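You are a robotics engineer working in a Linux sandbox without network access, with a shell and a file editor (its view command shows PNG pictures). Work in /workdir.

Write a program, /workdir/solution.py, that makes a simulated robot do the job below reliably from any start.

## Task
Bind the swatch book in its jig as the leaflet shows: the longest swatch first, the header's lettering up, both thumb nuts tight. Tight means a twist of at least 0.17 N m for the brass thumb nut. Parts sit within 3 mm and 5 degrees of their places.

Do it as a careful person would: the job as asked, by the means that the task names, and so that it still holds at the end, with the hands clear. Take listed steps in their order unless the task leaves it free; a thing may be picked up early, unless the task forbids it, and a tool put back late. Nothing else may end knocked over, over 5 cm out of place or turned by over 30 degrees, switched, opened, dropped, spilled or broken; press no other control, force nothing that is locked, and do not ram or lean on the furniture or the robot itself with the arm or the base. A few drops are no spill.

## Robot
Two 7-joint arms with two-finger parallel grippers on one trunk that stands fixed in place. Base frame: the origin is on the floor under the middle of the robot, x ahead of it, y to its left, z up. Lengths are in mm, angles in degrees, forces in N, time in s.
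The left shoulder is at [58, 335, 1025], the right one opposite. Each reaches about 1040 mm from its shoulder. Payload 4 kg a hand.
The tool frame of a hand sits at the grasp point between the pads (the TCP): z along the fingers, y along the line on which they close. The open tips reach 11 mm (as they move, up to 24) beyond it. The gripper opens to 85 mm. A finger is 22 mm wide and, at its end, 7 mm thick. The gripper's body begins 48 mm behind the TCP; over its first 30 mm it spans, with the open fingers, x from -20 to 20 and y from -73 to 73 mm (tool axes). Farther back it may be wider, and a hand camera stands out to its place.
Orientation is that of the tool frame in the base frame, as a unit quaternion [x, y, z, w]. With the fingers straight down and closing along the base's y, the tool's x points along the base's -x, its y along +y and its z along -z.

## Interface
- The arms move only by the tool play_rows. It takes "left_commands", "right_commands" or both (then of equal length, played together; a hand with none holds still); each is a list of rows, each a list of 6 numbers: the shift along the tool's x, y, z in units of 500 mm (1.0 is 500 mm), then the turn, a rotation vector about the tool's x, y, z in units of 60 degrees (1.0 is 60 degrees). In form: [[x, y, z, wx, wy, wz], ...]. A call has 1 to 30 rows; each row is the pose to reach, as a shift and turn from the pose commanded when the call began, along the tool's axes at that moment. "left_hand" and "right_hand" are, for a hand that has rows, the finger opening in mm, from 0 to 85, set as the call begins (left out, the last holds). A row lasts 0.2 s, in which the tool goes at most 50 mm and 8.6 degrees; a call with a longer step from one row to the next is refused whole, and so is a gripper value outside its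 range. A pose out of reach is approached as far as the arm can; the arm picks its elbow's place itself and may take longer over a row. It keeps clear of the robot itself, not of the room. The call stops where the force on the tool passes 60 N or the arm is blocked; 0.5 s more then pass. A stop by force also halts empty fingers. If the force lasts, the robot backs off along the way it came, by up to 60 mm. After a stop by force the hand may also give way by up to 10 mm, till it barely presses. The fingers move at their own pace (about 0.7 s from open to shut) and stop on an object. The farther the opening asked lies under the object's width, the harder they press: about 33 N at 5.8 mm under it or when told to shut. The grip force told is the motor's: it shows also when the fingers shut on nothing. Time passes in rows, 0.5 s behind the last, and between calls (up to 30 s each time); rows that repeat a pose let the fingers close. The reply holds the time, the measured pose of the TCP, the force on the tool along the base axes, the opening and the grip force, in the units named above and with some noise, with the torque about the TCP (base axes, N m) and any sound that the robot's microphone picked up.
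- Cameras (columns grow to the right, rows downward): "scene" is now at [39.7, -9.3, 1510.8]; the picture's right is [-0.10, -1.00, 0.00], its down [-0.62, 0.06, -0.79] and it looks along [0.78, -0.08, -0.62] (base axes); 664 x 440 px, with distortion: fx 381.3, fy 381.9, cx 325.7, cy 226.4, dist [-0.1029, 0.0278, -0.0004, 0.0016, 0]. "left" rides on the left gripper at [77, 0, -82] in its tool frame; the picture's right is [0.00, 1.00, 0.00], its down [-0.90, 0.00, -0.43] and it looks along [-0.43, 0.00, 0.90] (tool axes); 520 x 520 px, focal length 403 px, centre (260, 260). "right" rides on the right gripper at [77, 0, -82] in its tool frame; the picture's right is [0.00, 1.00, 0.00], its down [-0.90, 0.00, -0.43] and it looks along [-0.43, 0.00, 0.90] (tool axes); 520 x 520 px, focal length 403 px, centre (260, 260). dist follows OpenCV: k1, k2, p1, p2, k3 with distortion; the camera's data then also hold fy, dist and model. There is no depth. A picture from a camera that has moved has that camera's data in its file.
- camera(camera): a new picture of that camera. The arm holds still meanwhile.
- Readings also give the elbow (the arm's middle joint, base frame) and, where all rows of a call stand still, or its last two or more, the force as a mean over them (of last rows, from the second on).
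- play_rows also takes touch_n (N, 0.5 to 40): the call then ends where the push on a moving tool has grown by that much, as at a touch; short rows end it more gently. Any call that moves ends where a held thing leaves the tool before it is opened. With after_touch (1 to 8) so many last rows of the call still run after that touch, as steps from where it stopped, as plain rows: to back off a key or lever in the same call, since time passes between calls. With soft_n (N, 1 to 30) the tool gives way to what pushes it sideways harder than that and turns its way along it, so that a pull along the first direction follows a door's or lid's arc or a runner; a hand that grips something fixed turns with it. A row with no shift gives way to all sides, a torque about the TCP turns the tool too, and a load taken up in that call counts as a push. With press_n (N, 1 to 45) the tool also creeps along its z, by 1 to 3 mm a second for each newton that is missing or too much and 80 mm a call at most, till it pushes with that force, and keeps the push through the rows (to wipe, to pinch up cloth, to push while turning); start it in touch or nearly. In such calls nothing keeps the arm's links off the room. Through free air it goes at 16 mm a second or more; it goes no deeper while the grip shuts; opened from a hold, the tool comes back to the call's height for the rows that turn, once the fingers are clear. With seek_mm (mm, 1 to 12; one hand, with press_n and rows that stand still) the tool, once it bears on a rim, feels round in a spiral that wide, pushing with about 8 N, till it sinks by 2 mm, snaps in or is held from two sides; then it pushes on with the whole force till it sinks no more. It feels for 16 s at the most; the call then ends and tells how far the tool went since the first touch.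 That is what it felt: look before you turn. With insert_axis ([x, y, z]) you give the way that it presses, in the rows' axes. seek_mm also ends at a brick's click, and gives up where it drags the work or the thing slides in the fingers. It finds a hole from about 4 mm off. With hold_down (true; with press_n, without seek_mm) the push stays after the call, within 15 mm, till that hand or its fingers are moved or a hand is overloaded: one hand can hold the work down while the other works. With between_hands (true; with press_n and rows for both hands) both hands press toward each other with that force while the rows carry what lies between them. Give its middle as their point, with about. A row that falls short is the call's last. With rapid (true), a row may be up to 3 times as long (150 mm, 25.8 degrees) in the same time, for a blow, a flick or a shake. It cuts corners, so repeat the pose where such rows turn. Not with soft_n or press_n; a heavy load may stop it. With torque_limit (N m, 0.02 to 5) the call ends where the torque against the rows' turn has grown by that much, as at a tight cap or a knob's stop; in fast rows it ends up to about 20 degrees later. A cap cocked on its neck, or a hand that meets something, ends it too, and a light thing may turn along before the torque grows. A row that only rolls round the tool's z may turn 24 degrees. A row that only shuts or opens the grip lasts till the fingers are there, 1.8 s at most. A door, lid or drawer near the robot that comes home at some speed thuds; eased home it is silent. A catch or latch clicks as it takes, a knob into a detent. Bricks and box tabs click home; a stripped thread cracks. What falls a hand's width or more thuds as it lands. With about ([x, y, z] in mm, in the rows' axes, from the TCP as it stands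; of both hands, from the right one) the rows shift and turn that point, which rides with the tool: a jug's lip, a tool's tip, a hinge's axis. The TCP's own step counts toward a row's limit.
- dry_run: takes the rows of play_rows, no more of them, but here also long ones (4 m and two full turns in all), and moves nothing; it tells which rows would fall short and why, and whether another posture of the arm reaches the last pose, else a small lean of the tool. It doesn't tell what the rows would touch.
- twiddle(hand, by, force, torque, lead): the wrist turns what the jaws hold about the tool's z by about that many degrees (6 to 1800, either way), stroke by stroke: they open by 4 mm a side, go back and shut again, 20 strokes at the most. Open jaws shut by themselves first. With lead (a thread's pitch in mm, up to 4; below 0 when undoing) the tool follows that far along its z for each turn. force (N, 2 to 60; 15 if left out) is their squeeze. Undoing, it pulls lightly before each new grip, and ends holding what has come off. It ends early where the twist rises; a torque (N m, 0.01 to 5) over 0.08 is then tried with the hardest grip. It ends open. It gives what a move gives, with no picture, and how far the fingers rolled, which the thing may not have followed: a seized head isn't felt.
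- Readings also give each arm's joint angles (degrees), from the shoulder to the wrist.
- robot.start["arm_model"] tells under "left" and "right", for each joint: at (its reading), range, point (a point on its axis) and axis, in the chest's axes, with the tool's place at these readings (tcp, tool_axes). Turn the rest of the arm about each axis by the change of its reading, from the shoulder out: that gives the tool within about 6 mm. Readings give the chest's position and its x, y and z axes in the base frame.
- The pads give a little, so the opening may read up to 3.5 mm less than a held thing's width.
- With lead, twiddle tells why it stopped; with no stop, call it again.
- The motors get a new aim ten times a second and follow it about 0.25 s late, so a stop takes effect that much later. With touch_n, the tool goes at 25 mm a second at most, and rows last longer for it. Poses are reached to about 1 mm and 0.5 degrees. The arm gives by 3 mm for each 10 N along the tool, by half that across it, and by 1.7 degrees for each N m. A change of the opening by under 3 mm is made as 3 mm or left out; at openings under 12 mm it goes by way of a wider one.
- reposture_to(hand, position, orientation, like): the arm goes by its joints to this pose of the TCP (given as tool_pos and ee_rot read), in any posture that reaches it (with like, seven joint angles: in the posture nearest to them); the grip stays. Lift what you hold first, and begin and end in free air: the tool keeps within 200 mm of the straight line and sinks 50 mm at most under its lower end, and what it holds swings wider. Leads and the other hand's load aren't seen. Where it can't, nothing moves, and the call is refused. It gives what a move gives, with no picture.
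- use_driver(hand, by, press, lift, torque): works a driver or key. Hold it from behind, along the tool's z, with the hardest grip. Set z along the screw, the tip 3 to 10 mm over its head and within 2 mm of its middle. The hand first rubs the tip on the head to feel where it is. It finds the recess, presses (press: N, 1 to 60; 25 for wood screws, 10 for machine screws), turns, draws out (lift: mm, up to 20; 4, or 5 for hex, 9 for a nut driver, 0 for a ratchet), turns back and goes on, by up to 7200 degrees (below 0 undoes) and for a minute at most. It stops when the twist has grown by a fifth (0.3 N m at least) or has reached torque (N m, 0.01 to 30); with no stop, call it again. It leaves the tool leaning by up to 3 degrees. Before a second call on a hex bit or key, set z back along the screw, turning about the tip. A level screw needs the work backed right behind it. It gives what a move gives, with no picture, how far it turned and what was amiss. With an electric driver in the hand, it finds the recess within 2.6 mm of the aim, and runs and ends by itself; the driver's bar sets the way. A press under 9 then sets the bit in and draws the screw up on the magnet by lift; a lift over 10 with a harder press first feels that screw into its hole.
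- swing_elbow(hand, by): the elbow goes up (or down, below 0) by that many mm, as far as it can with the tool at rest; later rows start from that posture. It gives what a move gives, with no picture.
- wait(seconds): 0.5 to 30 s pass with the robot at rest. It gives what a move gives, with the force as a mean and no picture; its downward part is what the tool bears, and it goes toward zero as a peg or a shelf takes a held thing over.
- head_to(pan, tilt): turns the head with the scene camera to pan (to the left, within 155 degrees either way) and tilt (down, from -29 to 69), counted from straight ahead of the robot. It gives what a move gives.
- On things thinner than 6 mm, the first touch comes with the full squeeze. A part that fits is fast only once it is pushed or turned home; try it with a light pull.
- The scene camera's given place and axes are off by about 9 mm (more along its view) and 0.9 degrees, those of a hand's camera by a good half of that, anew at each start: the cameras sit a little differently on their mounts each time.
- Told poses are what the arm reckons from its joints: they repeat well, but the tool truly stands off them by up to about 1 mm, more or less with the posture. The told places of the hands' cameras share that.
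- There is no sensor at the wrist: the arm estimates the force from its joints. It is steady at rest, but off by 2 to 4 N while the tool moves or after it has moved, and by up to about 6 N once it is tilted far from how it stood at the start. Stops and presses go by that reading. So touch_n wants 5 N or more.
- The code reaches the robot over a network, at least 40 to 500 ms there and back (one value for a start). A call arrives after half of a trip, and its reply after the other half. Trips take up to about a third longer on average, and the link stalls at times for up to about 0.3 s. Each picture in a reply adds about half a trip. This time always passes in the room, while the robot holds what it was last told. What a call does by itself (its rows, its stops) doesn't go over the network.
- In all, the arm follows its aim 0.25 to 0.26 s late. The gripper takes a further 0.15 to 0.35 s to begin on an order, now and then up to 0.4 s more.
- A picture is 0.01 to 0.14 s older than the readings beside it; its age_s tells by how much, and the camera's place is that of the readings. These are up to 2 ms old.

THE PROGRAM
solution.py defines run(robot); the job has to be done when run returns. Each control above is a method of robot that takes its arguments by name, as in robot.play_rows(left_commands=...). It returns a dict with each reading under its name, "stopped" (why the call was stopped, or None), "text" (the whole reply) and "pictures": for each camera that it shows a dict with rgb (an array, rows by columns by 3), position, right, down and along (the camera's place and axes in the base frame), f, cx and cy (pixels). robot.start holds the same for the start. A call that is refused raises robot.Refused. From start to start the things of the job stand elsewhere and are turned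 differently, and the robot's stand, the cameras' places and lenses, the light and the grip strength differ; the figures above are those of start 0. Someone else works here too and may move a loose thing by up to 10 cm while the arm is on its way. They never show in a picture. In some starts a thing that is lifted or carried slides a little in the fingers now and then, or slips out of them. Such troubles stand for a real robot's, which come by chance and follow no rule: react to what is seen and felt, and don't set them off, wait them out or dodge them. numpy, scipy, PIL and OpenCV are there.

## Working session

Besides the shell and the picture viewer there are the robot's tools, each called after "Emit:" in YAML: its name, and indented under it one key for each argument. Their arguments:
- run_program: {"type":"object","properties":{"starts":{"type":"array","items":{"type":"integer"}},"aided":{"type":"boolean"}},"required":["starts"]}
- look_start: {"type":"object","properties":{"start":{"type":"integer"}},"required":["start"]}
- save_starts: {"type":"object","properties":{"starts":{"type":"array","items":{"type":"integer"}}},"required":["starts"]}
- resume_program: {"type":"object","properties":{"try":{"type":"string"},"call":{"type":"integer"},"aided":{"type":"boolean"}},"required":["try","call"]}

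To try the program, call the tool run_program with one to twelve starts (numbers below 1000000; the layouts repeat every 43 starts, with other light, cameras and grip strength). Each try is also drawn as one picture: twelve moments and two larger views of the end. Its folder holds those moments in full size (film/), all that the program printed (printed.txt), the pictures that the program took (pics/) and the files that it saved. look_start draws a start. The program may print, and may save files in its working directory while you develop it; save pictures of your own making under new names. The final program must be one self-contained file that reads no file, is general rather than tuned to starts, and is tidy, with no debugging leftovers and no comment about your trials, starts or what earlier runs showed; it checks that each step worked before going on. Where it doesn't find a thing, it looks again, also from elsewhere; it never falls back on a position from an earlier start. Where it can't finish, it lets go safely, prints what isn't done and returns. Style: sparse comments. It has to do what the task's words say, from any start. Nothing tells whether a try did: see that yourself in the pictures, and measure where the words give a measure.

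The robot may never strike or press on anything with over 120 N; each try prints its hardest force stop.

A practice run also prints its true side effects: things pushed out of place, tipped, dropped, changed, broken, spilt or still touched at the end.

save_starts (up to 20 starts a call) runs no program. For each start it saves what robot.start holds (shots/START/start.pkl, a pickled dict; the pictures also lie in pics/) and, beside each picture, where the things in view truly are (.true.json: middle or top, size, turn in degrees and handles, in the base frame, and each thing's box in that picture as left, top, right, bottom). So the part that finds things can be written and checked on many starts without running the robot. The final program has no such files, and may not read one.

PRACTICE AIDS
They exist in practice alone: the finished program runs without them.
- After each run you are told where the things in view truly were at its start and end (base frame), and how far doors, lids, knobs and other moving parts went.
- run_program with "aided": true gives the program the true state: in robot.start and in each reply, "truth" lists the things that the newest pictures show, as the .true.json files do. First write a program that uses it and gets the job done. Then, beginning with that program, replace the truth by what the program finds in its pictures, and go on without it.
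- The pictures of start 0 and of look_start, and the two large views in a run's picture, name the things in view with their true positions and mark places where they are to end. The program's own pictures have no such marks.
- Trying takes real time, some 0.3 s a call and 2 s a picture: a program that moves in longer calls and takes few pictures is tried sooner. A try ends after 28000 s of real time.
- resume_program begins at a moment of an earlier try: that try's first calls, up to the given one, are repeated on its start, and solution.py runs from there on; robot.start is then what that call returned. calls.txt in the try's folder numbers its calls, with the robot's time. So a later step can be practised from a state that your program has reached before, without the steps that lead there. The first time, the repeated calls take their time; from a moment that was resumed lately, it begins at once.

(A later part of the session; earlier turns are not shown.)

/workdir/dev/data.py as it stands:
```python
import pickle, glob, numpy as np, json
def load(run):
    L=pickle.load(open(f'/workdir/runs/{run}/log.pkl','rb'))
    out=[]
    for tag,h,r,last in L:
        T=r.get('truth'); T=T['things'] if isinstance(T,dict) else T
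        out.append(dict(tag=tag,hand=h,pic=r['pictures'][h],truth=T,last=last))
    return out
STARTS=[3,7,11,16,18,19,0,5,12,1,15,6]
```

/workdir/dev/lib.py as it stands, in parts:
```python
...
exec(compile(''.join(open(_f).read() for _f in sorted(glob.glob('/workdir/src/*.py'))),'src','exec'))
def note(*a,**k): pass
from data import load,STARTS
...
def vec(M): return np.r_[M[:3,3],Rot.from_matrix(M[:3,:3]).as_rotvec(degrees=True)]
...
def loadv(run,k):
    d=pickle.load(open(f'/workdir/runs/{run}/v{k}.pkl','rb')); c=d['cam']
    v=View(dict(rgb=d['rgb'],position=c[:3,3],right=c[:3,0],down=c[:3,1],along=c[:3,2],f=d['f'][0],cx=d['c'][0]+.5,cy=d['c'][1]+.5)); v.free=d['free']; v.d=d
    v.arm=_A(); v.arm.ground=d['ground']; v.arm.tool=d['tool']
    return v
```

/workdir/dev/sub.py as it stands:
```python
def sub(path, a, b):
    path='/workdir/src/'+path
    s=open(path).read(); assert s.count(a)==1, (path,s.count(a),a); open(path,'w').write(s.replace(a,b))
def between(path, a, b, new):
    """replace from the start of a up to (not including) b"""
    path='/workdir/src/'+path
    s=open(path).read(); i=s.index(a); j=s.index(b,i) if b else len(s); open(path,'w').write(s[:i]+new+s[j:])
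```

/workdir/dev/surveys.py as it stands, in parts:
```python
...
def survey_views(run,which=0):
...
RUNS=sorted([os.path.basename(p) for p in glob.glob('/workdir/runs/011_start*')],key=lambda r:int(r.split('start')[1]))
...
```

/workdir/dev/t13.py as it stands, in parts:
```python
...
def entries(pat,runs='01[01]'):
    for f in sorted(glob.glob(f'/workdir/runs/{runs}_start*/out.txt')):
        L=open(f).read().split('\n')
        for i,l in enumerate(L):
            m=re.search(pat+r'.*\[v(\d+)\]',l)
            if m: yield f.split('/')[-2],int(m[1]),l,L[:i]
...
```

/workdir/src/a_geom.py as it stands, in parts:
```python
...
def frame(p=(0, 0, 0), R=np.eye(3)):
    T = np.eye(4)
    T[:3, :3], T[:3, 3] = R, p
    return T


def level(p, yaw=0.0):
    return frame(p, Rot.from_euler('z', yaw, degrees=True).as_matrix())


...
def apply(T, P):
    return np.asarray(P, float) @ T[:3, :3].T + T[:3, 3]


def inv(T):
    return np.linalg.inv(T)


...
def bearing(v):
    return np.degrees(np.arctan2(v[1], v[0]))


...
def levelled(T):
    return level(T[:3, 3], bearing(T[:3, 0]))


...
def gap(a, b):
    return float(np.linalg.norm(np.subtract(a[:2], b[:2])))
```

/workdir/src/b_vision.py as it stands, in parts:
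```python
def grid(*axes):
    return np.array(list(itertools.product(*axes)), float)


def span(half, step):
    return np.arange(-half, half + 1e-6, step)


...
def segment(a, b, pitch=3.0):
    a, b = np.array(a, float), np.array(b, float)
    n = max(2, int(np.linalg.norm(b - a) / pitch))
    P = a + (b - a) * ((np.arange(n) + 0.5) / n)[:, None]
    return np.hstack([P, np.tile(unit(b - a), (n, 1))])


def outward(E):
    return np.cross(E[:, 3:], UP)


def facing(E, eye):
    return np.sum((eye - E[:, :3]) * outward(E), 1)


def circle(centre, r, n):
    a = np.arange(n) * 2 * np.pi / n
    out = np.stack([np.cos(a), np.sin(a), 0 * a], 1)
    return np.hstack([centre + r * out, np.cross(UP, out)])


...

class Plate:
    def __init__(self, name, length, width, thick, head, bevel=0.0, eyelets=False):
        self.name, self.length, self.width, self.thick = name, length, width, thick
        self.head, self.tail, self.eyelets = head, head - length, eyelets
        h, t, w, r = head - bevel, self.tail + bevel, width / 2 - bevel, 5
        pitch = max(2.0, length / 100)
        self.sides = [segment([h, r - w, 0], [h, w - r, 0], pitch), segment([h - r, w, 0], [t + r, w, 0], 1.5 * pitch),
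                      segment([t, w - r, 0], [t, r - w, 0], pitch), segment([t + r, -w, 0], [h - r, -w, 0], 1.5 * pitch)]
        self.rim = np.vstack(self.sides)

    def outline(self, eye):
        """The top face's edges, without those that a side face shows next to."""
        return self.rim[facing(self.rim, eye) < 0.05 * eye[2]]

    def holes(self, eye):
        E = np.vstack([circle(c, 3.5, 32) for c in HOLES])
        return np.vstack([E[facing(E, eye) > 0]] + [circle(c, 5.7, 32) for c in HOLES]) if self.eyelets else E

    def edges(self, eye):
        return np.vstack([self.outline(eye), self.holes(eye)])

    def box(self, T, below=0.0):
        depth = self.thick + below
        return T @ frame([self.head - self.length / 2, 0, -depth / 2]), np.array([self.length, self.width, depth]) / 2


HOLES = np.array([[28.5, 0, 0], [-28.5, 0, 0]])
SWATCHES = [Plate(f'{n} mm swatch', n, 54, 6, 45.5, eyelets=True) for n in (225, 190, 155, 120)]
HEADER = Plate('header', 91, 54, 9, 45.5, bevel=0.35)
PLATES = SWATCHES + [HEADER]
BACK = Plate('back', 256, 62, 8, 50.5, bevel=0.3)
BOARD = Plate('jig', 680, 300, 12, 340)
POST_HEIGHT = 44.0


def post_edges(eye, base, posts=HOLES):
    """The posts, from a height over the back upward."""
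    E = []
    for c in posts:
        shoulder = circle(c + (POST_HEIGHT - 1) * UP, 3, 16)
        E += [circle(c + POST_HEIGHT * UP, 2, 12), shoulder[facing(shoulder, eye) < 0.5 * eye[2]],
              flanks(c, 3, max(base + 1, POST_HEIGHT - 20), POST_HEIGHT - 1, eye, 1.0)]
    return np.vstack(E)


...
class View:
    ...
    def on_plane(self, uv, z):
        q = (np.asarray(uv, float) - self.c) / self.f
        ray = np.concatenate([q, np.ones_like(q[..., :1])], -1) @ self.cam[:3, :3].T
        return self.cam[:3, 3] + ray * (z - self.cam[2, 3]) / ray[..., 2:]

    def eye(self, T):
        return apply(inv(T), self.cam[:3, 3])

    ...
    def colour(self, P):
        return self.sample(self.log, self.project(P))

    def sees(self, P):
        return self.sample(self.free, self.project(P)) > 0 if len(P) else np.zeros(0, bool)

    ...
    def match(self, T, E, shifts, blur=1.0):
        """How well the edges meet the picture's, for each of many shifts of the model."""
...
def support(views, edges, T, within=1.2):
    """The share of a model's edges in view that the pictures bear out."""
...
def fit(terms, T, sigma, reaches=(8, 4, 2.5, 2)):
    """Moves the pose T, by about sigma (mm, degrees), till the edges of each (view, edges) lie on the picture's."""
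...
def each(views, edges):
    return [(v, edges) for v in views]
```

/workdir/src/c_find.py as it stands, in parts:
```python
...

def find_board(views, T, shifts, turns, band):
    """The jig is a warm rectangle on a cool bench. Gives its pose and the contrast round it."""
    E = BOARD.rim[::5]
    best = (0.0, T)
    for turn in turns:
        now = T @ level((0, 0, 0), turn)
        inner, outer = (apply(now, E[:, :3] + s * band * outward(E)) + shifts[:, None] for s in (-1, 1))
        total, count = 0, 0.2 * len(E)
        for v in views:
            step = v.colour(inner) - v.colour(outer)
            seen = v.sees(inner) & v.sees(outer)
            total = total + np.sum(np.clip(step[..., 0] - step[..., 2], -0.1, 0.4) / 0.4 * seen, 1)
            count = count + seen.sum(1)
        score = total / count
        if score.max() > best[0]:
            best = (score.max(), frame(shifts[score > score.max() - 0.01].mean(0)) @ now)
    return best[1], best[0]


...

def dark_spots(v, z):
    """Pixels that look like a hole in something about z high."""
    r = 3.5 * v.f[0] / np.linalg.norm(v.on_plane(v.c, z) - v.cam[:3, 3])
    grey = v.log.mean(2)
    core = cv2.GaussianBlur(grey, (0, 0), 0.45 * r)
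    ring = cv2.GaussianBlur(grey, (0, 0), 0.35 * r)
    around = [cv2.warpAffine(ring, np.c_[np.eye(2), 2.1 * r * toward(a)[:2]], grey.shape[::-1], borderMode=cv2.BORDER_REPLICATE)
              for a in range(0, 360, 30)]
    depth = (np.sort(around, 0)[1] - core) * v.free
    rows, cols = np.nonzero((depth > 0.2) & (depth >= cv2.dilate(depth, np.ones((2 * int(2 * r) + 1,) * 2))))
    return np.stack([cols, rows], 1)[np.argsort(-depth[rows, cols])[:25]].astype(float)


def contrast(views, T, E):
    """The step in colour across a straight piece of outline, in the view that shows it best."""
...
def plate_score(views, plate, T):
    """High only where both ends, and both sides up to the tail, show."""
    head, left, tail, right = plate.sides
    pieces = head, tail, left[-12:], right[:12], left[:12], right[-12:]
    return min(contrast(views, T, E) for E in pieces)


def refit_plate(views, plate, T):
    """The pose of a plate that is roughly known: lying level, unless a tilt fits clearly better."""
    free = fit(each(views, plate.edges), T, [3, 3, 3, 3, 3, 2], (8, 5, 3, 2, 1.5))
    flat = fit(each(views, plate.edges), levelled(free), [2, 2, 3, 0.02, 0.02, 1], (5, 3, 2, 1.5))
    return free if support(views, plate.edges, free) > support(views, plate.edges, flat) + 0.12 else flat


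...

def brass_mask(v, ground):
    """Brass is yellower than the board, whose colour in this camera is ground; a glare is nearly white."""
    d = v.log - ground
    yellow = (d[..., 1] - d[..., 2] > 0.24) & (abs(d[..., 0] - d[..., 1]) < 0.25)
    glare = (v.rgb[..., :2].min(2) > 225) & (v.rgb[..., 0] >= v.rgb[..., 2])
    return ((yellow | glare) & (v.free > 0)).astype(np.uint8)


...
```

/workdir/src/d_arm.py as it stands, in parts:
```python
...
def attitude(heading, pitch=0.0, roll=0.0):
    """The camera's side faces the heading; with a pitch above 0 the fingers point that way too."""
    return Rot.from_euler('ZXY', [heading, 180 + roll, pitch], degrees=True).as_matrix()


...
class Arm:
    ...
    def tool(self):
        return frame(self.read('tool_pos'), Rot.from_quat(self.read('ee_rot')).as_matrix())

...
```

View /tmp/m.png

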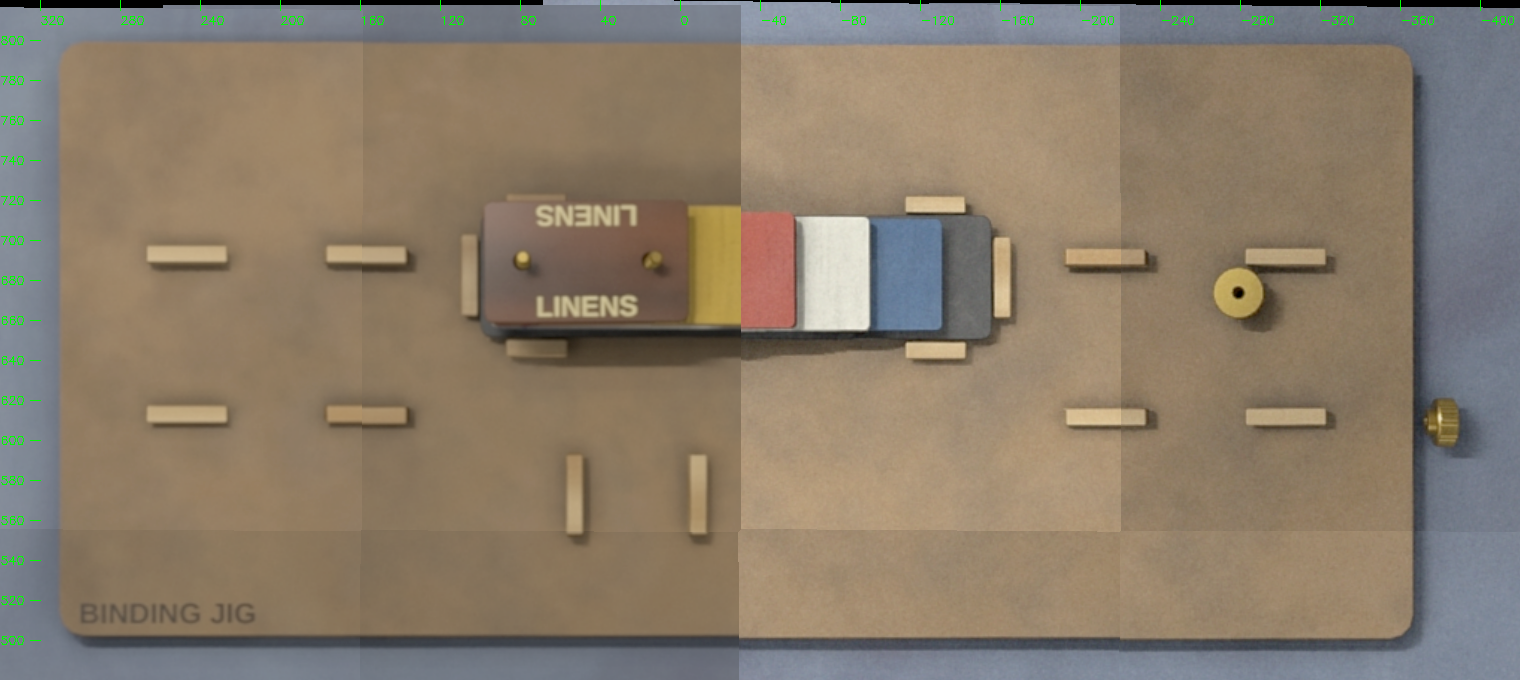

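```bash
cd /workdir && for s in 2 3; do echo == $s; grep -v "dry:\|swing\|swung\|hover\|posts:\|over:\|lowered" runs/011_start$s/out.txt | cut -c1-190 | head -42; done
```

```text
== 2
36 t52 survey: [ 649.36 -129.26  749.58   -0.      0.     89.98] [679.38 -52.9  757.68  -0.     0.    89.99] {91: ([569.32, -80.56, 768.45,  -0.  ,   0.  ,  90.21]), 155: ([681.75,  54.58, 7
37 t52 plan: 225 mm swatch right [-22.15   0.    15.61] [ 0. 30. -0.]
50 t79 hand: 225 mm swatch [ 0.06 -0.07 -0.31 -0.06  0.67 -0.09] 0.99 0.99 [v2]
53 t82 hand: 225 mm swatch [-0.05  0.01  0.34  0.02  0.3   0.06] 1.00 1.00 [v4]
56 t86 stop: right ['stopped in row 8 (right hand): the held thing left the tool; the commanded pose is now the measured one']
56 t86 TROUBLE: it slipped out of the fingers
81 t120 survey: [ 649.36 -129.26  749.58   -0.      0.     89.98] [679.37 -52.87 757.93  -0.     0.    90.6 ] {91: ([569.19, -80.04, 768.59,  -0.  ,  -0.  ,  90.12]), 155: ([681.06,  54.72, 
82 t120 plan: 225 mm swatch right [-21.53   0.    17.91] [ 0. 30. -0.]
91 t137 stop: right ['stopped in row 5 (right hand): the held thing left the tool; the commanded pose is now the measured one']
91 t137 TROUBLE: it slipped out of the fingers
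114 t171 survey: [ 649.36 -129.26  749.58   -0.      0.     89.98] [679.37 -52.87 757.93  -0.     0.    90.6 ] {91: ([569.26, -80.3 , 768.43,  -0.  ,  -0.  ,  90.2 ]), 155: ([681.92,  54.51,
115 t171 plan: 225 mm swatch right [-22.15   0.    15.61] [ 0. 30. -0.]
126 t189 hand: 225 mm swatch [ 0.24  0.16  1.64  0.14 -2.01  0.12] 1.00 1.00 [v7]
129 t192 hand: 225 mm swatch [ 0.02  0.02  0.03  0.21  0.25 -0.07] 0.94 0.93 [v9]
139 t202 hand: 225 mm swatch [ 0.02 -0.01 -0.05  0.13  0.23 -0.01] 0.93 0.93 [v10]
139 t202 entered: [[ 28.43  -0.8   36.12] [-28.57  -0.62  36.19]] [-1.3, 1.1, 0.5]
145 t209 seated: 225 mm swatch [-0.06 -0.64  1.64  0.02 -0.    0.24] 0.96 [v11]
146 t209 plan: 190 mm swatch right [-22.15   0.    15.61] [ 0. 30. -0.]
157 t226 hand: 190 mm swatch [ 0.05  0.17  0.62 -0.03  0.74  0.58] 0.97 0.96 [v13]
160 t229 hand: 190 mm swatch [ 0.07 -0.    0.1  -0.01  0.38 -0.02] 0.95 0.93 [v15]
165 t234 hand: 190 mm swatch [-0.03  0.04 -0.01 -0.04 -0.07 -0.07] 0.98 0.97 [v16]
165 t234 entered: [[ 28.73   0.17  36.32] [-28.27   0.01  36.11]] [0.6, 2.4, 1.2]
171 t241 seated: 190 mm swatch [ 0.24  0.02  1.46  0.   -0.08  0.31] 0.95 [v17]
172 t241 plan: 155 mm swatch right [-63.47   0.    15.46] [ 0. 35. -0.]
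185 t266 hand: 155 mm swatch [ 0.98  0.4   0.51  0.2  -0.21  0.41] 1.00 1.00 [v19]
188 t269 hand: 155 mm swatch [ 0.02 -0.01  0.12  0.09 -0.05  0.  ] 1.00 1.00 [v21]
198 t278 hand: 155 mm swatch [-0.04 -0.    0.09 -0.02 -0.03 -0.02] 0.99 1.00 [v22]
198 t278 entered: [[ 28.56  -0.83  35.94] [-28.44  -0.5   36.02]] [-1.8, 1.3, 0.0]
204 t284 seated: 155 mm swatch [ 0.34 -0.47  1.13  0.03  0.1  -0.29] 0.98 [v23]
205 t284 plan: 120 mm swatch right [-22.15   0.    15.61] [ 0. 30. -0.]
216 t301 hand: 120 mm swatch [ 0.28 -0.05  1.21  0.05  1.01 -0.39] 0.97 0.95 [v25]
219 t304 hand: 120 mm swatch [ 0.08 -0.05  0.14  0.07  0.48  0.06] 0.94 0.91 [v27]
228 t313 hand: 120 mm swatch [-0.04  0.    0.03  0.05 -0.08 -0.01] 0.98 0.97 [v28]
228 t313 entered: [[ 28.6    0.28  35.59] [-28.4    0.35  35.59]] [-0.2, 0.6, 0.9]
234 t319 seated: 120 mm swatch [ 0.07  0.08  0.9   0.02 -0.32  0.1 ] 0.97 [v29]
235 t319 plan: header right [-22.95   0.    12.61] [ 0. 30. -0.]
245 t332 hand: header [-0.75 -0.2  -3.58  0.05 -9.74 -0.31] 0.72 0.84 [v31]
248 t334 hand: header [ 2.34  0.52  3.68 -0.13 12.93 -0.22] 0.71 0.55 [v33]
258 t345 hand: header [-1.36 -0.53 -1.61  0.31 -4.26  0.98] 0.77 0.66 [v34]
258 t345 entered: [[ 27.59  -0.19  36.68] [-29.24  -0.8   32.43]] [0.3, 0.2, 0.0]
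264 t351 seated: header [-0.39 -0.27  0.79  0.   -0.01  0.23] 0.75 [v35]
272 t365 stop: left ['left hand out of reach, approached as far as the arm can: row 10 (row 10: joint 1 at its end (1 is at the shoulder); short by 5.0 mm and 6.0 degrees)']
== 3
35 t53 survey: [649.4   19.87 750.5   -0.     0.    89.97] [679.58  97.78 758.55  -0.     0.    89.91] {91: ([569.12,  70.28, 768.87,   0.  ,  -0.  ,  89.84]), 155: ([681.44, 204.95, 765.83,
37 t61 plan: 225 mm swatch left [-9.61  0.   15.37] [ 0. 20. -0.]
44 t73 stop: left ['stopped in row 3 (left hand): the held thing left the tool; the commanded pose is now the measured one']
44 t73 TROUBLE: it slipped out of the fingers
68 t105 survey: [649.4   19.87 750.5   -0.     0.    89.97] [679.58  97.78 758.55  -0.     0.    89.91] {91: ([569.61,  70.17, 769.43,   0.  ,  -0.  ,  90.03]), 155: ([681.97, 204.6 , 765.81
118 t142 stop: left ["stopped in row 11 (left hand): the force on the tool changed by as much as was asked; the commanded pose now lies on the row's line, as far along as the tool got"]
126 t154 plan: 225 mm swatch right [-21.53   0.    17.91] [ 0. 30. -0.]
138 t177 hand: 225 mm swatch [-0.62  0.08 -0.45 -0.08  0.71  0.1 ] 0.99 0.99 [v4]
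141 t180 hand: 225 mm swatch [ 0.01  0.02  0.22 -0.05  0.37 -0.09] 1.00 1.00 [v6]
146 t186 hand: 225 mm swatch [-0.02 -0.01  0.14 -0.04  0.05  0.02] 1.00 1.00 [v7]
146 t186 entered: [[ 28.69   0.27  36.19] [-28.31   0.24  36.25]] [-0.7, -0.7, 1.2]
152 t194 seated: 225 mm swatch [-0.29 -0.14  1.65 -0.01 -0.07  0.11] 0.97 [v8]
153 t194 plan: 190 mm swatch right [-73.47   0.    15.46] [ 0. 35. -0.]
164 t212 hand: 190 mm swatch [ 0.75 -0.05 -0.28 -0.04  0.45 -0.05] 1.00 1.00 [v10]
167 t215 hand: 190 mm swatch [ 0.09  0.01 -0.08 -0.03  0.02 -0.01] 1.00 1.00 [v12]
172 t220 hand: 190 mm swatch [-0.05  0.    0.03 -0.03 -0.08 -0.  ] 1.00 1.00 [v13]
172 t220 entered: [[ 28.64  -0.37  36.7 ] [-28.36  -0.22  36.42]] [0.6, 2.0, 3.0]
178 t228 seated: 190 mm swatch [ 0.18 -0.38  1.28 -0.01 -0.14 -0.16] 0.95 [v14]
179 t228 plan: 155 mm swatch right [-62.15   0.    15.61] [ 0. 30. -0.]
192 t251 hand: 155 mm swatch [ 0.16  0.12  0.36  0.04 -0.29  0.11] 1.00 1.00 [v16]
195 t254 hand: 155 mm swatch [ 0.05  0.01  0.05 -0.1   0.13  0.04] 1.00 1.00 [v18]
205 t265 hand: 155 mm swatch [ 0.01 -0.   -0.16 -0.04 -0.2  -0.03] 0.96 1.00 [v19]
205 t265 entered: [[ 28.1   -0.5   36.59] [-28.9   -0.74  36.13]] [-0.3, -3.2, 3.4]
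211 t272 seated: 155 mm swatch [-0.86 -0.55  0.92 -0.02  0.39  0.11] 0.98 [v20]
212 t272 plan: 120 mm swatch right [-22.15   0.    15.61] [ 0. 30. -0.]
223 t290 hand: 120 mm swatch [ 0.51 -0.08 -3.32  0.06  1.93 -0.22] 0.87 0.80 [v22]
226 t293 hand: 120 mm swatch [ 0.01  0.02 -2.85 -0.06  2.12  0.05] 0.82 0.71 [v24]
236 t304 hand: 120 mm swatch [ 0.02  0.08 -3.19 -0.06  4.53  0.16] 0.86 0.77 [v25]
236 t304 entered: [[ 28.09   0.59  30.23] [-28.74   0.32  34.65]] [0.3, -1.8, 2.1]
242 t310 seated: 120 mm swatch [-0.33 -0.27  0.54  0.   -0.09  0.12] 0.98 [v26]
246 t317 plan: header right [-32.95   0.    12.61] [ 0. 30. -0.]
257 t335 hand: header [-0.03  0.43 -1.09 -0.21  5.13 -0.03] 0.81 0.75 [v28]
260 t338 hand: header [-0.15 -0.01 -0.56  0.04 -0.68 -0.37] 0.81 0.70 [v30]
265 t343 hand: header [ 0.82 -0.3   1.95 -0.2   3.66  0.55] 0.76 0.70 [v31]
265 t343 entered: [[ 28.78  -0.33  36.4 ] [-28.1   -0.72  40.03]] [0.7, 0.6, 1.1]
271 t350 seated: header [ 0.55 -0.69  0.07 -0.02 -0.01  0.53] 0.88 [v32]
275 t356 nut: (([617.13, -55.98, 761.41]), np.float64(3.697476672418293)) 0.90 [v33]
276 t356 nut plan: right [612.34 -55.98 779.26  -0.    30.    -0.  ] [677.05 122.31 825.56  36.24  30.    -0.  ]
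287 t379 nut hand: [ 0.08 -0.04 -1.75  0.    0.15 -0.  ] 0.93 [v35]
290 t381 nut hand: [-0.2  -0.05  0.92 -0.    1.58  0.  ] 0.83 [v37]
293 t384 nut hand: [ 0.28 -0.06 -1.2  -0.   -2.36 -0.  ] 0.98 [v39]
303 t395 nut hand: [-0.08 -0.04  0.41  0.   -0.   -0.  ] 0.94 [v40]
```

```bash
cd /workdir/dev && python - <<'EOF'
from sub import *
between('b_vision.py','class Plate:','def post_edges','''class Plate:
    def __init__(self, name, length, width, thick, head, bevel=0.0):
        self.name, self.length, self.width, self.thick = name, length, width, thick
        self.head, self.tail = head, head - length
        h, t, w, r, z = head, self.tail, width / 2, 5, -bevel
        pitch = max(2.0, length / 100)
        self.sides = [segment([h, r - w, z], [h, w - r, z], pitch), segment([h - r, w, z], [t + r, w, z], 1.5 * pitch),
                      segment([t, w - r, z], [t, r - w, z], pitch), segment([t + r, -w, z], [h - r, -w, z], 1.5 * pitch)]
        self.rim = np.vstack(self.sides)

    def outline(self, eye):
        """The top face's edges, without those that a side face shows next to."""
        return self.rim[facing(self.rim, eye) < 0.05 * eye[2]]

    def marks(self, eye):
        """The eyelets."""
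        E = np.vstack([circle(c, 3.5, 32) for c in HOLES])
        return np.vstack([E[facing(E, eye) > 0]] + [circle(c, 5.7, 32) for c in HOLES])

    def edges(self, eye):
        return np.vstack([self.outline(eye), self.marks(eye)])

    def rough(self, eye):
        """The edges that are not mistaken from a few mm off."""
        return self.edges(eye)

    def hull(self, T):
        return apply(T, grid((self.head, self.tail), (-self.width / 2, self.width / 2), (0, -self.thick)))

    def box(self, T, below=0.0):
        depth = self.thick + below
        return T @ frame([self.head - self.length / 2, 0, -depth / 2]), np.array([self.length, self.width, depth]) / 2

    def risers(self, T):
        """The two bars of the jig under a plate in its own place."""
        apart = min(40, self.length / 2 - 14.5)
        return [(T @ frame([self.head - self.length / 2 + s * apart, 0, -self.thick - 4]), np.array([4, 20, 4])) for s in (-1, 1)]


class Header(Plate):
    def marks(self, eye):
        """The straight strokes of the lettering."""
        upright = (-21.9, -20.0, -14.3, -12.45, -10.9, -3.55, -2.05, 6.2, 13.55)
        E = np.vstack([segment([x, -23, 0], [x, -17, 0], 1.0) for x in upright]
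                      + [segment([a, y, 0], [b, y, 0], 1.0) for a, b, y in ((-21.5, -16, -24.7), (-1.5, 4, -24.7), (-1.5, 4, -16.1))])
        return np.vstack([E, E * [-1, -1, 1, -1, -1, 1]])

    def rough(self, eye):
        return self.outline(eye)


HOLES = np.array([[28.5, 0, 0], [-28.5, 0, 0]])
SWATCHES = [Plate(f'{n} mm swatch', n, 54, 6, 45.5) for n in (225, 190, 155, 120)]
HEADER = Header('header', 91, 54, 9, 45.5, bevel=0.45)
PLATES = SWATCHES + [HEADER]
BACK = Plate('back', 256, 62, 8, 50.5, bevel=0.4)
BOARD = Plate('jig', 680, 300, 12, 340)
POST_HEIGHT = 44.0


def hole_edges(eye):
    return np.vstack([circle(c, 3.5, 32) for c in HOLES])


''')
between('c_find.py','def find_board','def dark_spots','''def find_patch(views, plate, T, shifts, turns, band, warmer=1):
    """The pose of a rectangle that is warmer in colour than what lies round it, or cooler, and its contrast."""
    E = plate.rim[::5]
    best = (0.0, T)
    for turn in turns:
        now = T @ level((0, 0, 0), turn)
        inner, outer = (apply(now, E[:, :3] + s * band * outward(E)) + shifts[:, None] for s in (-1, 1))
        total, count = 0, 0.2 * len(E)
        for v in views:
            step = warmer * (v.colour(inner) - v.colour(outer))
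            seen = v.sees(inner) & v.sees(outer)
            total = total + np.sum(np.clip(step[..., 0] - step[..., 2], -0.1, 0.4) / 0.4 * seen, 1)
            count = count + seen.sum(1)
        score = total / count
        if score.max() > best[0]:
            best = (score.max(), frame(shifts[score > score.max() - 0.01].mean(0)) @ now)
    return best[1], best[0]


def find_board(views, T):
    T, _ = find_patch(views, BOARD, T, grid(span(48, 8), span(48, 8), span(60, 15)), span(6, 3), 8)
    T, _ = find_patch(views, BOARD, T, grid(span(9, 3), span(9, 3), span(12, 4)), span(1.5, 1.5), 3)
    T = fit(each(views, BOARD.outline), T, [5, 5, 8, 0.01, 0.01, 2], (10, 6, 4, 2.5, 2))
    return T if support(views, BOARD.outline, T, 3) > 0.5 else None


def find_back(views, board):
    """The back lies lengthwise in the jig; the posts tell which is its bound end."""
    T = board @ frame([BACK.length / 2 - BACK.head, 0, BACK.thick])
    T, score = find_patch(views, BACK, T, grid(span(72, 3), span(72, 3), [0]), [0], 4, -1)
    T = fit(each(views, BACK.outline), T, [3, 3, 1, 0.01, 0.01, 2], (8, 5, 3, 2))
    ends = [T, T @ level([BACK.head + BACK.tail, 0, 0], 180)]
    shifts = grid(span(2, 1), span(2, 1), [0])
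    T = max(ends, key=lambda T: sum(v.match(T, post_edges(v.eye(T), 0), shifts).max() for v in views))
    note('back', score, support(views, BACK.outline, T, 2.0))  #D
    return T if score > 0.4 and support(views, BACK.outline, T, 2.0) > 0.5 else None


''')
between('c_find.py','def refit_plate','def brass_mask','''def fit_plate(views, plate, T, sigma, reach=8):
    T = fit(each(views, plate.rough), T, sigma, [r for r in (12, 8, 5, 3, 2) if r <= reach])
    return fit(each(views, plate.edges), T, sigma, (2, 1.5))


def refit_plate(views, plate, T):
    """The pose of a plate that is roughly known: lying level, unless a tilt fits clearly better."""
    free = fit_plate(views, plate, T, [3, 3, 3, 3, 3, 2])
    flat = fit_plate(views, plate, levelled(free), [2, 2, 3, 0.02, 0.02, 1], 5)
    return free if support(views, plate.edges, free) > support(views, plate.edges, flat) + 0.12 else flat


def find_plates(views, board, wanted):
    """Pairs of holes give the candidates; the outline tells which plate it is."""
    z = board[2, 3] + 12
    found = {}
    for v in views:
        for pair in itertools.combinations(dark_spots(v, z), 2):
            a, b = v.on_plane(pair, z)
            top = v.cam[2, 3] - (v.cam[2, 3] - z) * 57 / max(gap(a, b), 1)
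            if not z - 32 < top < z + 60:
                continue
            a, b = v.on_plane(pair, top)
            T = fit([(v, hole_edges)], level((a + b) / 2, bearing(a - b)), [2, 2, 3, 0.1, 0.1, 2], (3, 2))
            for now in (T, T @ level((0, 0, 0), 180)):
                if min(contrast([v], now, E) for E in (HEADER.sides[1], HEADER.sides[3])) < 0.04:
                    break
                now = fit([(v, lambda eye: np.vstack([HEADER.sides[i] for i in (0, 1, 3)] + [hole_edges(eye)]))],
                          now, [2, 2, 5, 0.1, 1, 2], (4, 3, 2))
                for plate in wanted:
                    pose = fit([(v, plate.rough)], now, [1, 1, 3, 2, 4, 1], (5, 3, 2))
                    quality = support([v], plate.rough, pose)
                    score = min(plate_score(views, plate, pose), 0.3) * quality
                    if quality > 0.55 and score > max(0.035, found.get(plate, (0,))[0]):
                        found[plate] = score, pose
    return {plate: refit_plate(views, plate, T) for plate, (_, T) in found.items()}


''')
EOF
cat > t14.py <<'EOF'
from surveys import *
import time
def note(*a,**k): print('  ',*a)
for r in RUNS:
    scene,V=survey_views(r); t0=time.time()
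    B=np.load(f'/workdir/runs/{r}/board.npy')
    K=find_back(V,B); F=find_plates(V,B,PLATES)
    print(r,None if K is None else vec(inv(B)@K),K[2,3].round(1),[ (p.length,round(T[2,3],1),round(support(V,p.marks,T),2)) for p,T in F.items()].__repr__().replace('np.float64',''),round(time.time()-t0,1))
EOF
sed -i 's/^def note(\*a,\*\*k): pass/def note(*a,**k):\n    if "-v" in sys.argv: print("  ",*a)/' lib.py; python t14.py -v
```

```text
   back 0.8498248617157681 0.8770053475935828
011_start0 [ 76.2  -30.11   8.81  -0.     0.     0.71] 760.2 [(91, (772.4), 0.72), (155, (765.9), 0.93), (225, (766.2), 1.0), (190, (766.9), 0.87), (120, (767.1), 0.62)] 2.8
   back 0.9039363991426715 0.9593023255813954
011_start1 [ 77.47 -29.99   7.89   0.    -0.     0.11] 757.9 [(91, (767.6), 0.95), (190, (766.8), 1.0), (155, (765.1), 0.71), (225, (766.5), 0.87), (120, (767.6), 0.95)] 2.6
   back 0.9242571007807351 0.8208955223880597
011_start2 [ 75.97 -30.42   7.41   0.    -0.    -0.08] 759.0 [(155, (766.9), 0.66), (225, (766.7), 0.77), (91, (765.4), 0.7), (190, (767.7), 0.92), (120, (768.0), 0.83)] 2.7
   back 0.9300714155798184 0.8576779026217228
011_start3 [ 76.72 -30.54   8.62  -0.     0.     0.22] 759.9 [(155, (767.4), 0.85), (225, (767.4), 1.0), (91, (767.4), 0.77), (190, (766.4), 0.97), (120, (766.3), 0.81)] 2.4
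   back 0.8941728761880705 0.9096385542168675
011_start5 [ 77.62 -29.83   8.03  -0.    -0.    -0.1 ] 760.0 [(91, (768.6), 0.92), (190, (767.2), 0.83), (155, (766.5), 1.0), (225, (766.5), 0.9), (120, (767.3), 0.51)] 2.9
   back 0.902614523382748 0.94375
011_start7 [ 77.41 -29.61   8.22  -0.     0.    -0.01] 759.7 [(91, (769.3), 0.97), (155, (767.5), 0.85), (225, (767.0), 0.94), (190, (765.8), 0.73), (120, (765.8), 0.72)] 5.2
   back 0.8933141779772101 0.7619047619047619
011_start8 [ 77.67 -32.11   7.78  -0.    -0.    -0.43] 759.7 [(91, (770.5), 0.74), (155, (766.3), 1.0), (225, (766.7), 1.0), (190, (765.6), 1.0), (120, (766.2), 0.97)] 4.1
   back 0.9071812601032143 0.9824561403508771
011_start11 [ 76.68 -30.23   8.04   0.     0.     0.24] 759.7 [(91, (765.3), 0.72), (225, (765.7), 1.0), (190, (767.1), 0.94), (155, (765.2), 0.69), (120, (767.4), 0.74)] 4.2
   back 0.9159508894445298 0.9222222222222223
011_start12 [ 76.89 -30.43   8.06  -0.     0.    -0.09] 757.9 [(155, (767.4), 0.9), (225, (766.8), 0.88), (91, (768.6), 0.88), (190, (765.9), 0.83), (120, (766.2), 0.73)] 2.9
   back 0.8914055665021795 0.8214285714285714
011_start16 [ 78.05 -29.87   7.64  -0.    -0.     0.01] 759.5 [(91, (768.6), 0.89), (155, (766.8), 0.87), (225, (767.7), 0.94), (190, (766.2), 1.0), (120, (766.1), 0.93)] 2.6
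   back 0.9210045129779539 0.9303030303030303
011_start18 [ 75.8  -30.02   9.16   0.    -0.     0.19] 760.3 [(91, (769.1), 0.88), (155, (766.8), 1.0), (225, (766.0), 1.0), (190, (766.7), 0.81), (120, (766.3), 1.0)] 3.0
   back 0.9183213440960546 0.9235668789808917
011_start19 [ 76.26 -29.03   9.26  -0.     0.     0.17] 761.0 [(155, (766.9), 0.67), (225, (767.4), 0.96), (91, (767.2), 0.78), (190, (767.0), 0.93), (120, (766.9), 0.94)] 3.1
```

```bash
cd /workdir/dev && cat > t16.py <<'EOF'
from t13 import *
for r,n,l,before in entries('(?:hand|hover|seated): header','011'):
    v=loadv(r,n); tag=v.d['tag']
    if tag=='hand':
        plan=[b for b in before if 'plan: header' in b][-1]
        g=[float(x) for x in re.findall(r'-?\d+\.\d*',plan.split('header')[1])]
        T0=v.arm.tool@inv(frame(g[:3],attitude(0,g[4])))
        T=fit_plate([v],HEADER,T0,[3,1,2,.5,2,2],12)
        print(r,n,tag,vec(inv(T0)@T),round(support([v],HEADER.outline,T),2),round(support([v],HEADER.marks,T),2))
    else:
        T0=levelled(v.d['items'][0][0]); T=refit_plate([v],HEADER,T0)
        print(r,n,tag,vec(T),round(support([v],HEADER.outline,T),2),round(support([v],HEADER.marks,T),2))
EOF
python t16.py | cut -c5-
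```

```text
start0 25 hover [669.55  18.94 769.52  -0.    -0.   -90.01] 0.95 1.0
start0 26 hand [ 0.28  0.   -1.78 -0.09  0.81 -0.29] 1.0 1.0
start0 28 hand [ 0.27  0.07 -1.74 -0.04  0.81 -0.29] 1.0 0.99
start0 29 hand [ 0.11  0.25 -0.71  0.04  1.92 -0.2 ] 0.81 0.89
start0 30 seated [781.29  48.87 800.84  -0.     0.   -90.15] 0.76 0.76
start11 25 hover [570.06 -81.22 766.94   0.    -0.    89.99] 0.94 1.0
start11 26 hand [-0.72 -0.09 -0.41 -0.07 -0.26 -0.23] 0.91 1.0
start11 28 hand [-0.73 -0.09 -0.73 -0.12 -0.73 -0.27] 0.76 1.0
start11 29 hand [-0.72 -0.16 -0.45  0.   -0.32 -0.23] 0.89 0.96
start11 30 seated [680.89 -55.57 790.92  -0.     0.    90.29] 0.82 1.0
start12 25 hover [ 569.71 -129.86  767.44    0.      0.     90.03] 0.92 1.0
start12 26 hand [-0.26 -0.22 -0.52 -0.    0.14 -0.36] 0.86 1.0
start12 28 hand [-0.25 -0.08 -0.74  0.08  0.61 -0.35] 0.83 0.98
start12 29 hand [-0.28 -0.13 -0.9   0.02 -0.44 -0.37] 0.58 1.0
start12 30 seated [ 680.29 -102.9   792.48    0.     -0.     90.11] 0.92 1.0
start16 25 hover [571.14 -80.72 767.14  -0.     0.    89.84] 0.99 1.0
start16 26 hand [-0.37 -0.21 -0.72 -0.03  0.1  -0.32] 0.83 1.0
start16 28 hand [-0.41  0.48  1.23  0.06  2.33 -0.16] 0.78 0.78
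start16 29 hand [-0.38 -0.25 -0.86  0.1  -0.03 -0.3 ] 0.92 1.0
start16 30 seated [682.07 -55.05 790.93   0.    -0.    89.87] 0.96 1.0
start18 25 hover [570.2   19.4  767.41  -0.    -0.    90.07] 0.94 1.0
start18 26 hand [ 0.37  0.01 -0.54 -0.09  0.1   0.2 ] 0.94 1.0
start18 28 hand [ 0.35 -0.15 -0.5  -0.19  0.06  0.21] 0.8 0.92
start18 29 hand [-1.19  0.27 -0.01  0.11  1.49  0.88] 0.86 1.0
start18 30 hand [ 0.29  0.26 -0.27  0.13  3.05  0.8 ] 0.86 0.71
start18 32 hand [-0.98  0.11 -0.76 -0.03  0.2   0.44] 0.95 1.0
start18 34 hand [-0.98  0.07 -0.76 -0.01  0.2   0.44] 0.95 1.0
start18 36 hand [-0.98  0.08 -0.77 -0.03  0.17  0.44] 0.97 1.0
start18 38 hover [510.36 -42.02 759.41   0.    -0.    77.23] 0.92 1.0
start18 39 hand [-1.41 -0.15 -4.21 -0.07  0.47 -0.28] 0.75 0.73
start18 41 hand [-1.39 -0.11 -4.24 -0.03  0.53 -0.3 ] 0.76 0.72
start18 43 hand [-1.4  -0.07 -4.24 -0.04  0.47 -0.32] 0.78 0.7
start18 45 hand [-1.4  -0.03 -4.23 -0.07  0.47 -0.33] 0.78 0.7
start18 47 hand [-1.4  -0.06 -4.23 -0.07  0.46 -0.31] 0.8 0.71
start18 49 hover [422.7   52.81 747.96  -0.     0.    69.7 ] 1.0 1.0
start18 50 hand [-0.43 -0.06 -1.54  0.08 -0.19 -0.16] 0.99 1.0
start18 52 hand [-0.42 -0.14 -1.52  0.16 -0.07 -0.16] 0.96 1.0
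start18 54 hand [-0.41 -0.06 -1.46  0.12  0.16 -0.15] 0.97 1.0
start18 56 hand [-0.41 -0.05 -1.45  0.16  0.12 -0.16] 0.99 1.0
start18 58 hand [-0.41 -0.06 -1.48  0.18  0.1  -0.16] 1.0 1.0
start18 60 hover [421.81 -70.66 748.44   0.    -0.    69.77] 1.0 1.0
start18 61 hand [-0.65  0.15 -0.96  0.04 -0.1   0.39] 0.95 1.0
start18 63 hand [-0.65  0.03 -0.92 -0.01 -0.22  0.44] 0.97 1.0
start18 65 hand [-0.65  0.14 -0.98  0.1  -0.06  0.36] 1.0 1.0
start18 67 hand [-0.66  0.12 -1.    0.11 -0.08  0.36] 0.97 1.0
start18 69 hand [-0.65  0.11 -0.98  0.1  -0.09  0.37] 0.98 1.0
start18 71 hover [418.51 -79.35 748.32   0.    -0.    70.35] 1.0 1.0
start18 72 hover [418.13 -80.65 748.18   0.    -0.    70.25] 1.0 1.0
start18 73 hand [-0.02 -0.01 -0.54  0.14 -0.18 -0.28] 0.95 1.0
start18 75 hand [-0.02 -0.07 -0.56  0.13 -0.24 -0.27] 0.92 1.0
start18 77 hand [-0.01  0.02 -0.54  0.13 -0.05 -0.28] 0.98 1.0
start18 79 hand [-0.02  0.   -0.59  0.2  -0.   -0.3 ] 0.98 1.0
start19 25 hover [570.25  19.5  767.55   0.    -0.    90.05] 0.95 1.0
start19 26 hand [-0.14  0.07  0.12 -0.11 -0.05  0.08] 0.85 1.0
start19 28 hand [-0.17 -0.01 -0.58  0.03  0.92 -0.03] 0.63 1.0
start19 29 hand [-0.15  0.02  0.09 -0.03  0.03  0.1 ] 0.81 1.0
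start19 30 seated [681.21  47.   792.72  -0.     0.    90.48] 0.86 1.0
start2 30 hover [569.05 -79.86 766.51   0.     0.    90.  ] 1.0 1.0
start2 31 hand [-0.09 -0.06 -0.52 -0.13 -0.66 -0.38] 0.89 1.0
start2 33 hand [-0.08 -0.04 -0.43  0.12 -0.48 -0.37] 0.7 0.99
start2 34 hand [-0.05 -0.11 -1.11  0.09  0.74 -0.41] 0.66 1.0
start2 35 seated [681.21 -53.22 791.64   0.    -0.    90.  ] 0.97 1.0
start3 27 hover [570.11  70.21 767.98   0.    -0.    89.94] 0.99 1.0
start3 28 hand [-0.09 -0.07 -2.06 -0.07  4.07  0.05] 0.92 0.99
start3 30 hand [-0.03  0.06 -3.04  0.08  3.19  0.  ] 0.73 1.0
start3 31 hand [-1.53 -0.02 -3.68  0.06 -1.04 -0.22] 0.95 0.65
start3 32 seated [681.67  97.16 791.25   0.    -0.    90.31] 0.99 1.0
start5 25 hover [670.15 -30.79 767.35   0.    -0.    90.17] 0.94 1.0
start5 26 hand [ 0.81  0.09 -0.17 -0.21 -0.75 -0.08] 0.99 1.0
start5 28 hand [ 0.82  0.09 -0.2  -0.08 -0.8  -0.05] 0.93 1.0
start5 29 hand [ 0.8   0.02 -0.07  0.08 -0.62  0.01] 0.83 1.0
start5 30 seated [780.48  -4.55 790.67   0.    -0.    90.41] 0.97 1.0
start7 25 hover [620.66 -80.91 769.22   0.     0.    89.85] 0.88 1.0
start7 26 hand [ 0.19 -0.29 -1.09 -0.09 -0.27 -0.52] 0.95 1.0
start7 28 hand [-1.4   0.77  1.52  0.17 -1.99 -0.31] 0.72 0.63
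start7 29 hand [ 0.2  -0.12 -1.05 -0.16  0.02 -0.52] 0.82 1.0
start7 30 hand [ 0.19 -0.29 -1.15  0.02 -0.32 -0.49] 0.97 1.0
start7 32 hand [ 0.19 -0.12 -1.3  -0.02 -0.46 -0.52] 0.74 1.0
start7 33 hand [ 0.22 -0.1  -1.39  0.24  0.79 -0.47] 0.89 1.0
start7 34 seated [731.12 -54.52 791.83  -0.     0.    89.89] 0.87 1.0
```

```bash
cd /workdir && cut -c1-170 runs/012_start16/out.txt | head -30; grep -h "nut down" runs/011_start*/out.txt | cut -c1-100 | head -30
```

```text
15 t348 plain: [0 0] [0.9, 0.9] [1.4, -0.8, 6.0] hold [-0.14  0.3   0.24]
28 t364 plain: [0.7 0. ] [1.0, 1.1] [-1.2, -4.1, 6.6] hold [-0.17  0.42  0.11]
41 t381 plain: [-0.7  0. ] [3.5, 5.8] [-0.1, -0.7, -0.8] hold [ 0.28 -0.04  1.97]
54 t398 plain: [0.  0.7] [3.5, 5.7] [1.6, -0.7, -0.8] hold [ 0.38 -0.21  1.43]
67 t414 plain: [ 0.  -0.7] [0.9, 0.8] [-0.1, -4.0, 4.8] hold [ 0.35 -0.19  1.6 ]
80 t431 plain: [1.2 0. ] [1.4, 5.9] [-0.8, -0.3, 0.9] hold [0.14 0.51 1.24]
93 t448 plain: [-1.2  0. ] [4.5, 6.0] [1.5, 0.0, -0.3] hold [0.17 0.42 3.25]
105 t464 plain: [0.  1.2] [0.7, 0.7] [-1.0, -3.2, 6.1] hold [0.17 0.47 3.05]
113 t475 plain: [ 0.  -1.2] [1.0, 1.0] [-1.0, -1.1, 6.1] hold [0.38 0.13 2.48]
128 t496 twist: [0 0] [0.9, 0.8, 0.8] [0.8, -0.7, 6.1] hold [0.32 0.24 2.54]
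143 t516 twist: [0.7 0. ] [0.9, 0.9, 0.9] [-0.1, -2.8, 6.0] hold [ 0.57 -0.12  1.71]
158 t537 twist: [-0.7  0. ] [4.3, 3.5, 5.7] [2.2, -1.2, -0.4] hold [0.3  0.11 1.14]
173 t558 twist: [0.  0.7] [1.0, 1.0, 1.1] [-0.1, -1.9, 6.5] hold [0.25 0.2  1.2 ]
188 t578 twist: [ 0.  -0.7] [1.1, 1.2, 1.2] [0.9, -2.0, 4.5] hold [0.26 0.25 1.05]
203 t599 twist: [1.2 0. ] [1.1, 1.1, 1.1] [0.3, -1.3, 5.7] hold [0.19 0.41 1.  ]
218 t620 twist: [-1.2  0. ] [3.5, 3.6, 6.1] [-1.4, -0.8, -0.5] hold [0.28 0.18 1.49]
228 t635 twist: [0.  1.2] [1.0, 1.0, 1.0] [-0.8, -1.2, 7.2] hold [0.2  0.3  1.65]
243 t655 twist: [ 0.  -1.2] [1.1, 1.1, 1.1] [-0.3, -1.4, 7.1] hold [0.24 0.3  1.38]
255 t673 wiggle: [0 0] [3.4, 3.3, 5.6] [0.7, -0.3, -1.6] hold [ 0.34 -0.    1.57]
270 t695 wiggle: [0.7 0. ] [0.9, 3.4, 5.7] [0.7, -4.3, 0.8] hold [ 0.49 -0.01  1.54]
285 t716 wiggle: [-0.7  0. ] [1.2, 3.4, 5.8] [-1.0, -1.5, 1.1] hold [0.24 0.33 2.76]
299 t737 wiggle: [0.  0.7] [-1.5, -1.5, -1.3] [-0.4, -1.4, 7.0] hold [0.19 0.41 2.85]
314 t758 wiggle: [ 0.  -0.7] [-0.1, 0.7, 1.0] [-3.2, -2.6, 4.9] hold [0.25 0.33 3.1 ]
329 t780 wiggle: [1.2 0. ] [-2.7, -2.5, -2.4] [-0.7, -1.8, 9.0] hold [0.17 0.74 1.39]
344 t801 wiggle: [-1.2  0. ] [1.6, 1.5, 1.6] [-1.6, -2.1, 4.8] hold [0.28 0.52 1.77]
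359 t822 wiggle: [0.  1.2] [-2.5, -2.5, -2.3] [-1.0, -1.6, 9.3] hold [0.24 0.61 0.78]
374 t843 wiggle: [ 0.  -1.2] [-2.2, -2.2, -2.2] [-0.6, -0.2, 7.3] hold [0.36 0.43 0.44]
386 t863 seek: [0 0] [['the right tool went since the first touch: [-6.2, 1.8, -5.9]', 'stopped in row 2 (right hand): it sank and bears again, or is held from two sides;
398 t894 seek: [0.7 0. ] [['the right tool went since the first touch: [-3.6, -0.5, -5.9]'], 4.7] [1.7, -3.1, 6.1] hold [1.46 1.58 4.19]
410 t912 seek: [-0.7  0. ] [['the right tool went since the first touch: [-3.8, 0.1, -8.2]', 'stopped in row 2 (right hand): it sank and bears again, or is held from two 
220 t317 nut down: 5.58 [ 0.01 -0.    0.08] [0.8, -0.9, 0.6]
426 t756 nut down: 4.83 [ 0.03  0.04 -0.04] [1.3, -0.2, 2.0]
247 t363 nut down: 5.52 [ 0.1  -0.03 -0.19] [-1.6, 0.8, 1.1]
376 t639 nut down: 1.86 [-0.08 -0.    0.27] [-1.3, 1.2, 1.7]
393 t657 nut down: 5.27 [ 0.18 -0.   -0.41] [0.1, 2.2, 5.9]
218 t280 nut down: 5.67 [-0.06 -0.    0.22] [-1.5, 1.4, 1.1]
334 t524 nut down: 6.00 [-0.06 -0.01  0.38] [-1.3, -0.4, -1.8]
216 t335 nut down: 1.04 [-0.06 -0.    0.21] [-0.2, -1.0, -1.0]
232 t355 nut down: 1.95 [-0.06  0.01  0.28] [1.7, -1.0, -0.1]
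249 t376 nut down: 2.34 [-0.04  0.01  0.23] [-0.2, -0.4, -0.6]
263 t393 nut down: 2.49 [-0.16 -0.02  0.52] [-0.4, -1.0, 2.3]
280 t414 nut down: 2.43 [ 0.01 -0.01 -0.02] [-0.3, -1.9, -0.5]
365 t573 nut down: 5.92 [ 0.03 -0.    0.1 ] [0.1, -1.5, -1.0]
495 t872 nut down: 5.55 [ 0.    0.04 -0.12] [-0.7, -0.4, -1.4]
303 t395 nut down: 6.32 [-0.08  0.02  0.41] [0.7, 1.0, 1.3]
225 t312 nut down: 6.10 [ 0.19  0.   -0.49] [-1.4, 1.3, 0.7]
378 t620 nut down: 1.78 [ 0.11  0.01 -0.24] [0.5, -0.8, 2.6]
394 t636 nut down: 5.66 [-0.08  0.    0.27] [2.1, -1.0, 0.9]
237 t301 nut down: 1.67 [-0.15 -0.02  0.47] [-0.5, 0.7, 1.1]
249 t312 nut down: 1.53 [-0.11 -0.02  0.36] [-1.6, 1.3, 1.3]
266 t328 nut down: 1.82 [-0.16 -0.02  0.5 ] [0.7, 2.0, -0.3]
283 t344 nut down: 6.50 [-0.09 -0.03  0.34] [-0.3, 0.8, -1.5]
412 t620 nut down: 1.47 [-0.28  0.06  2.06] [-1.7, 0.6, 0.7]
429 t636 nut down: 1.34 [-0.04 -0.02  0.3 ] [0.4, 0.6, 0.4]
446 t652 nut down: 1.66 [-0.03 -0.    0.04] [0.1, 2.2, -1.0]
463 t667 nut down: 5.57 [-0.02 -0.01  0.09] [-0.7, 0.9, 1.4]
```

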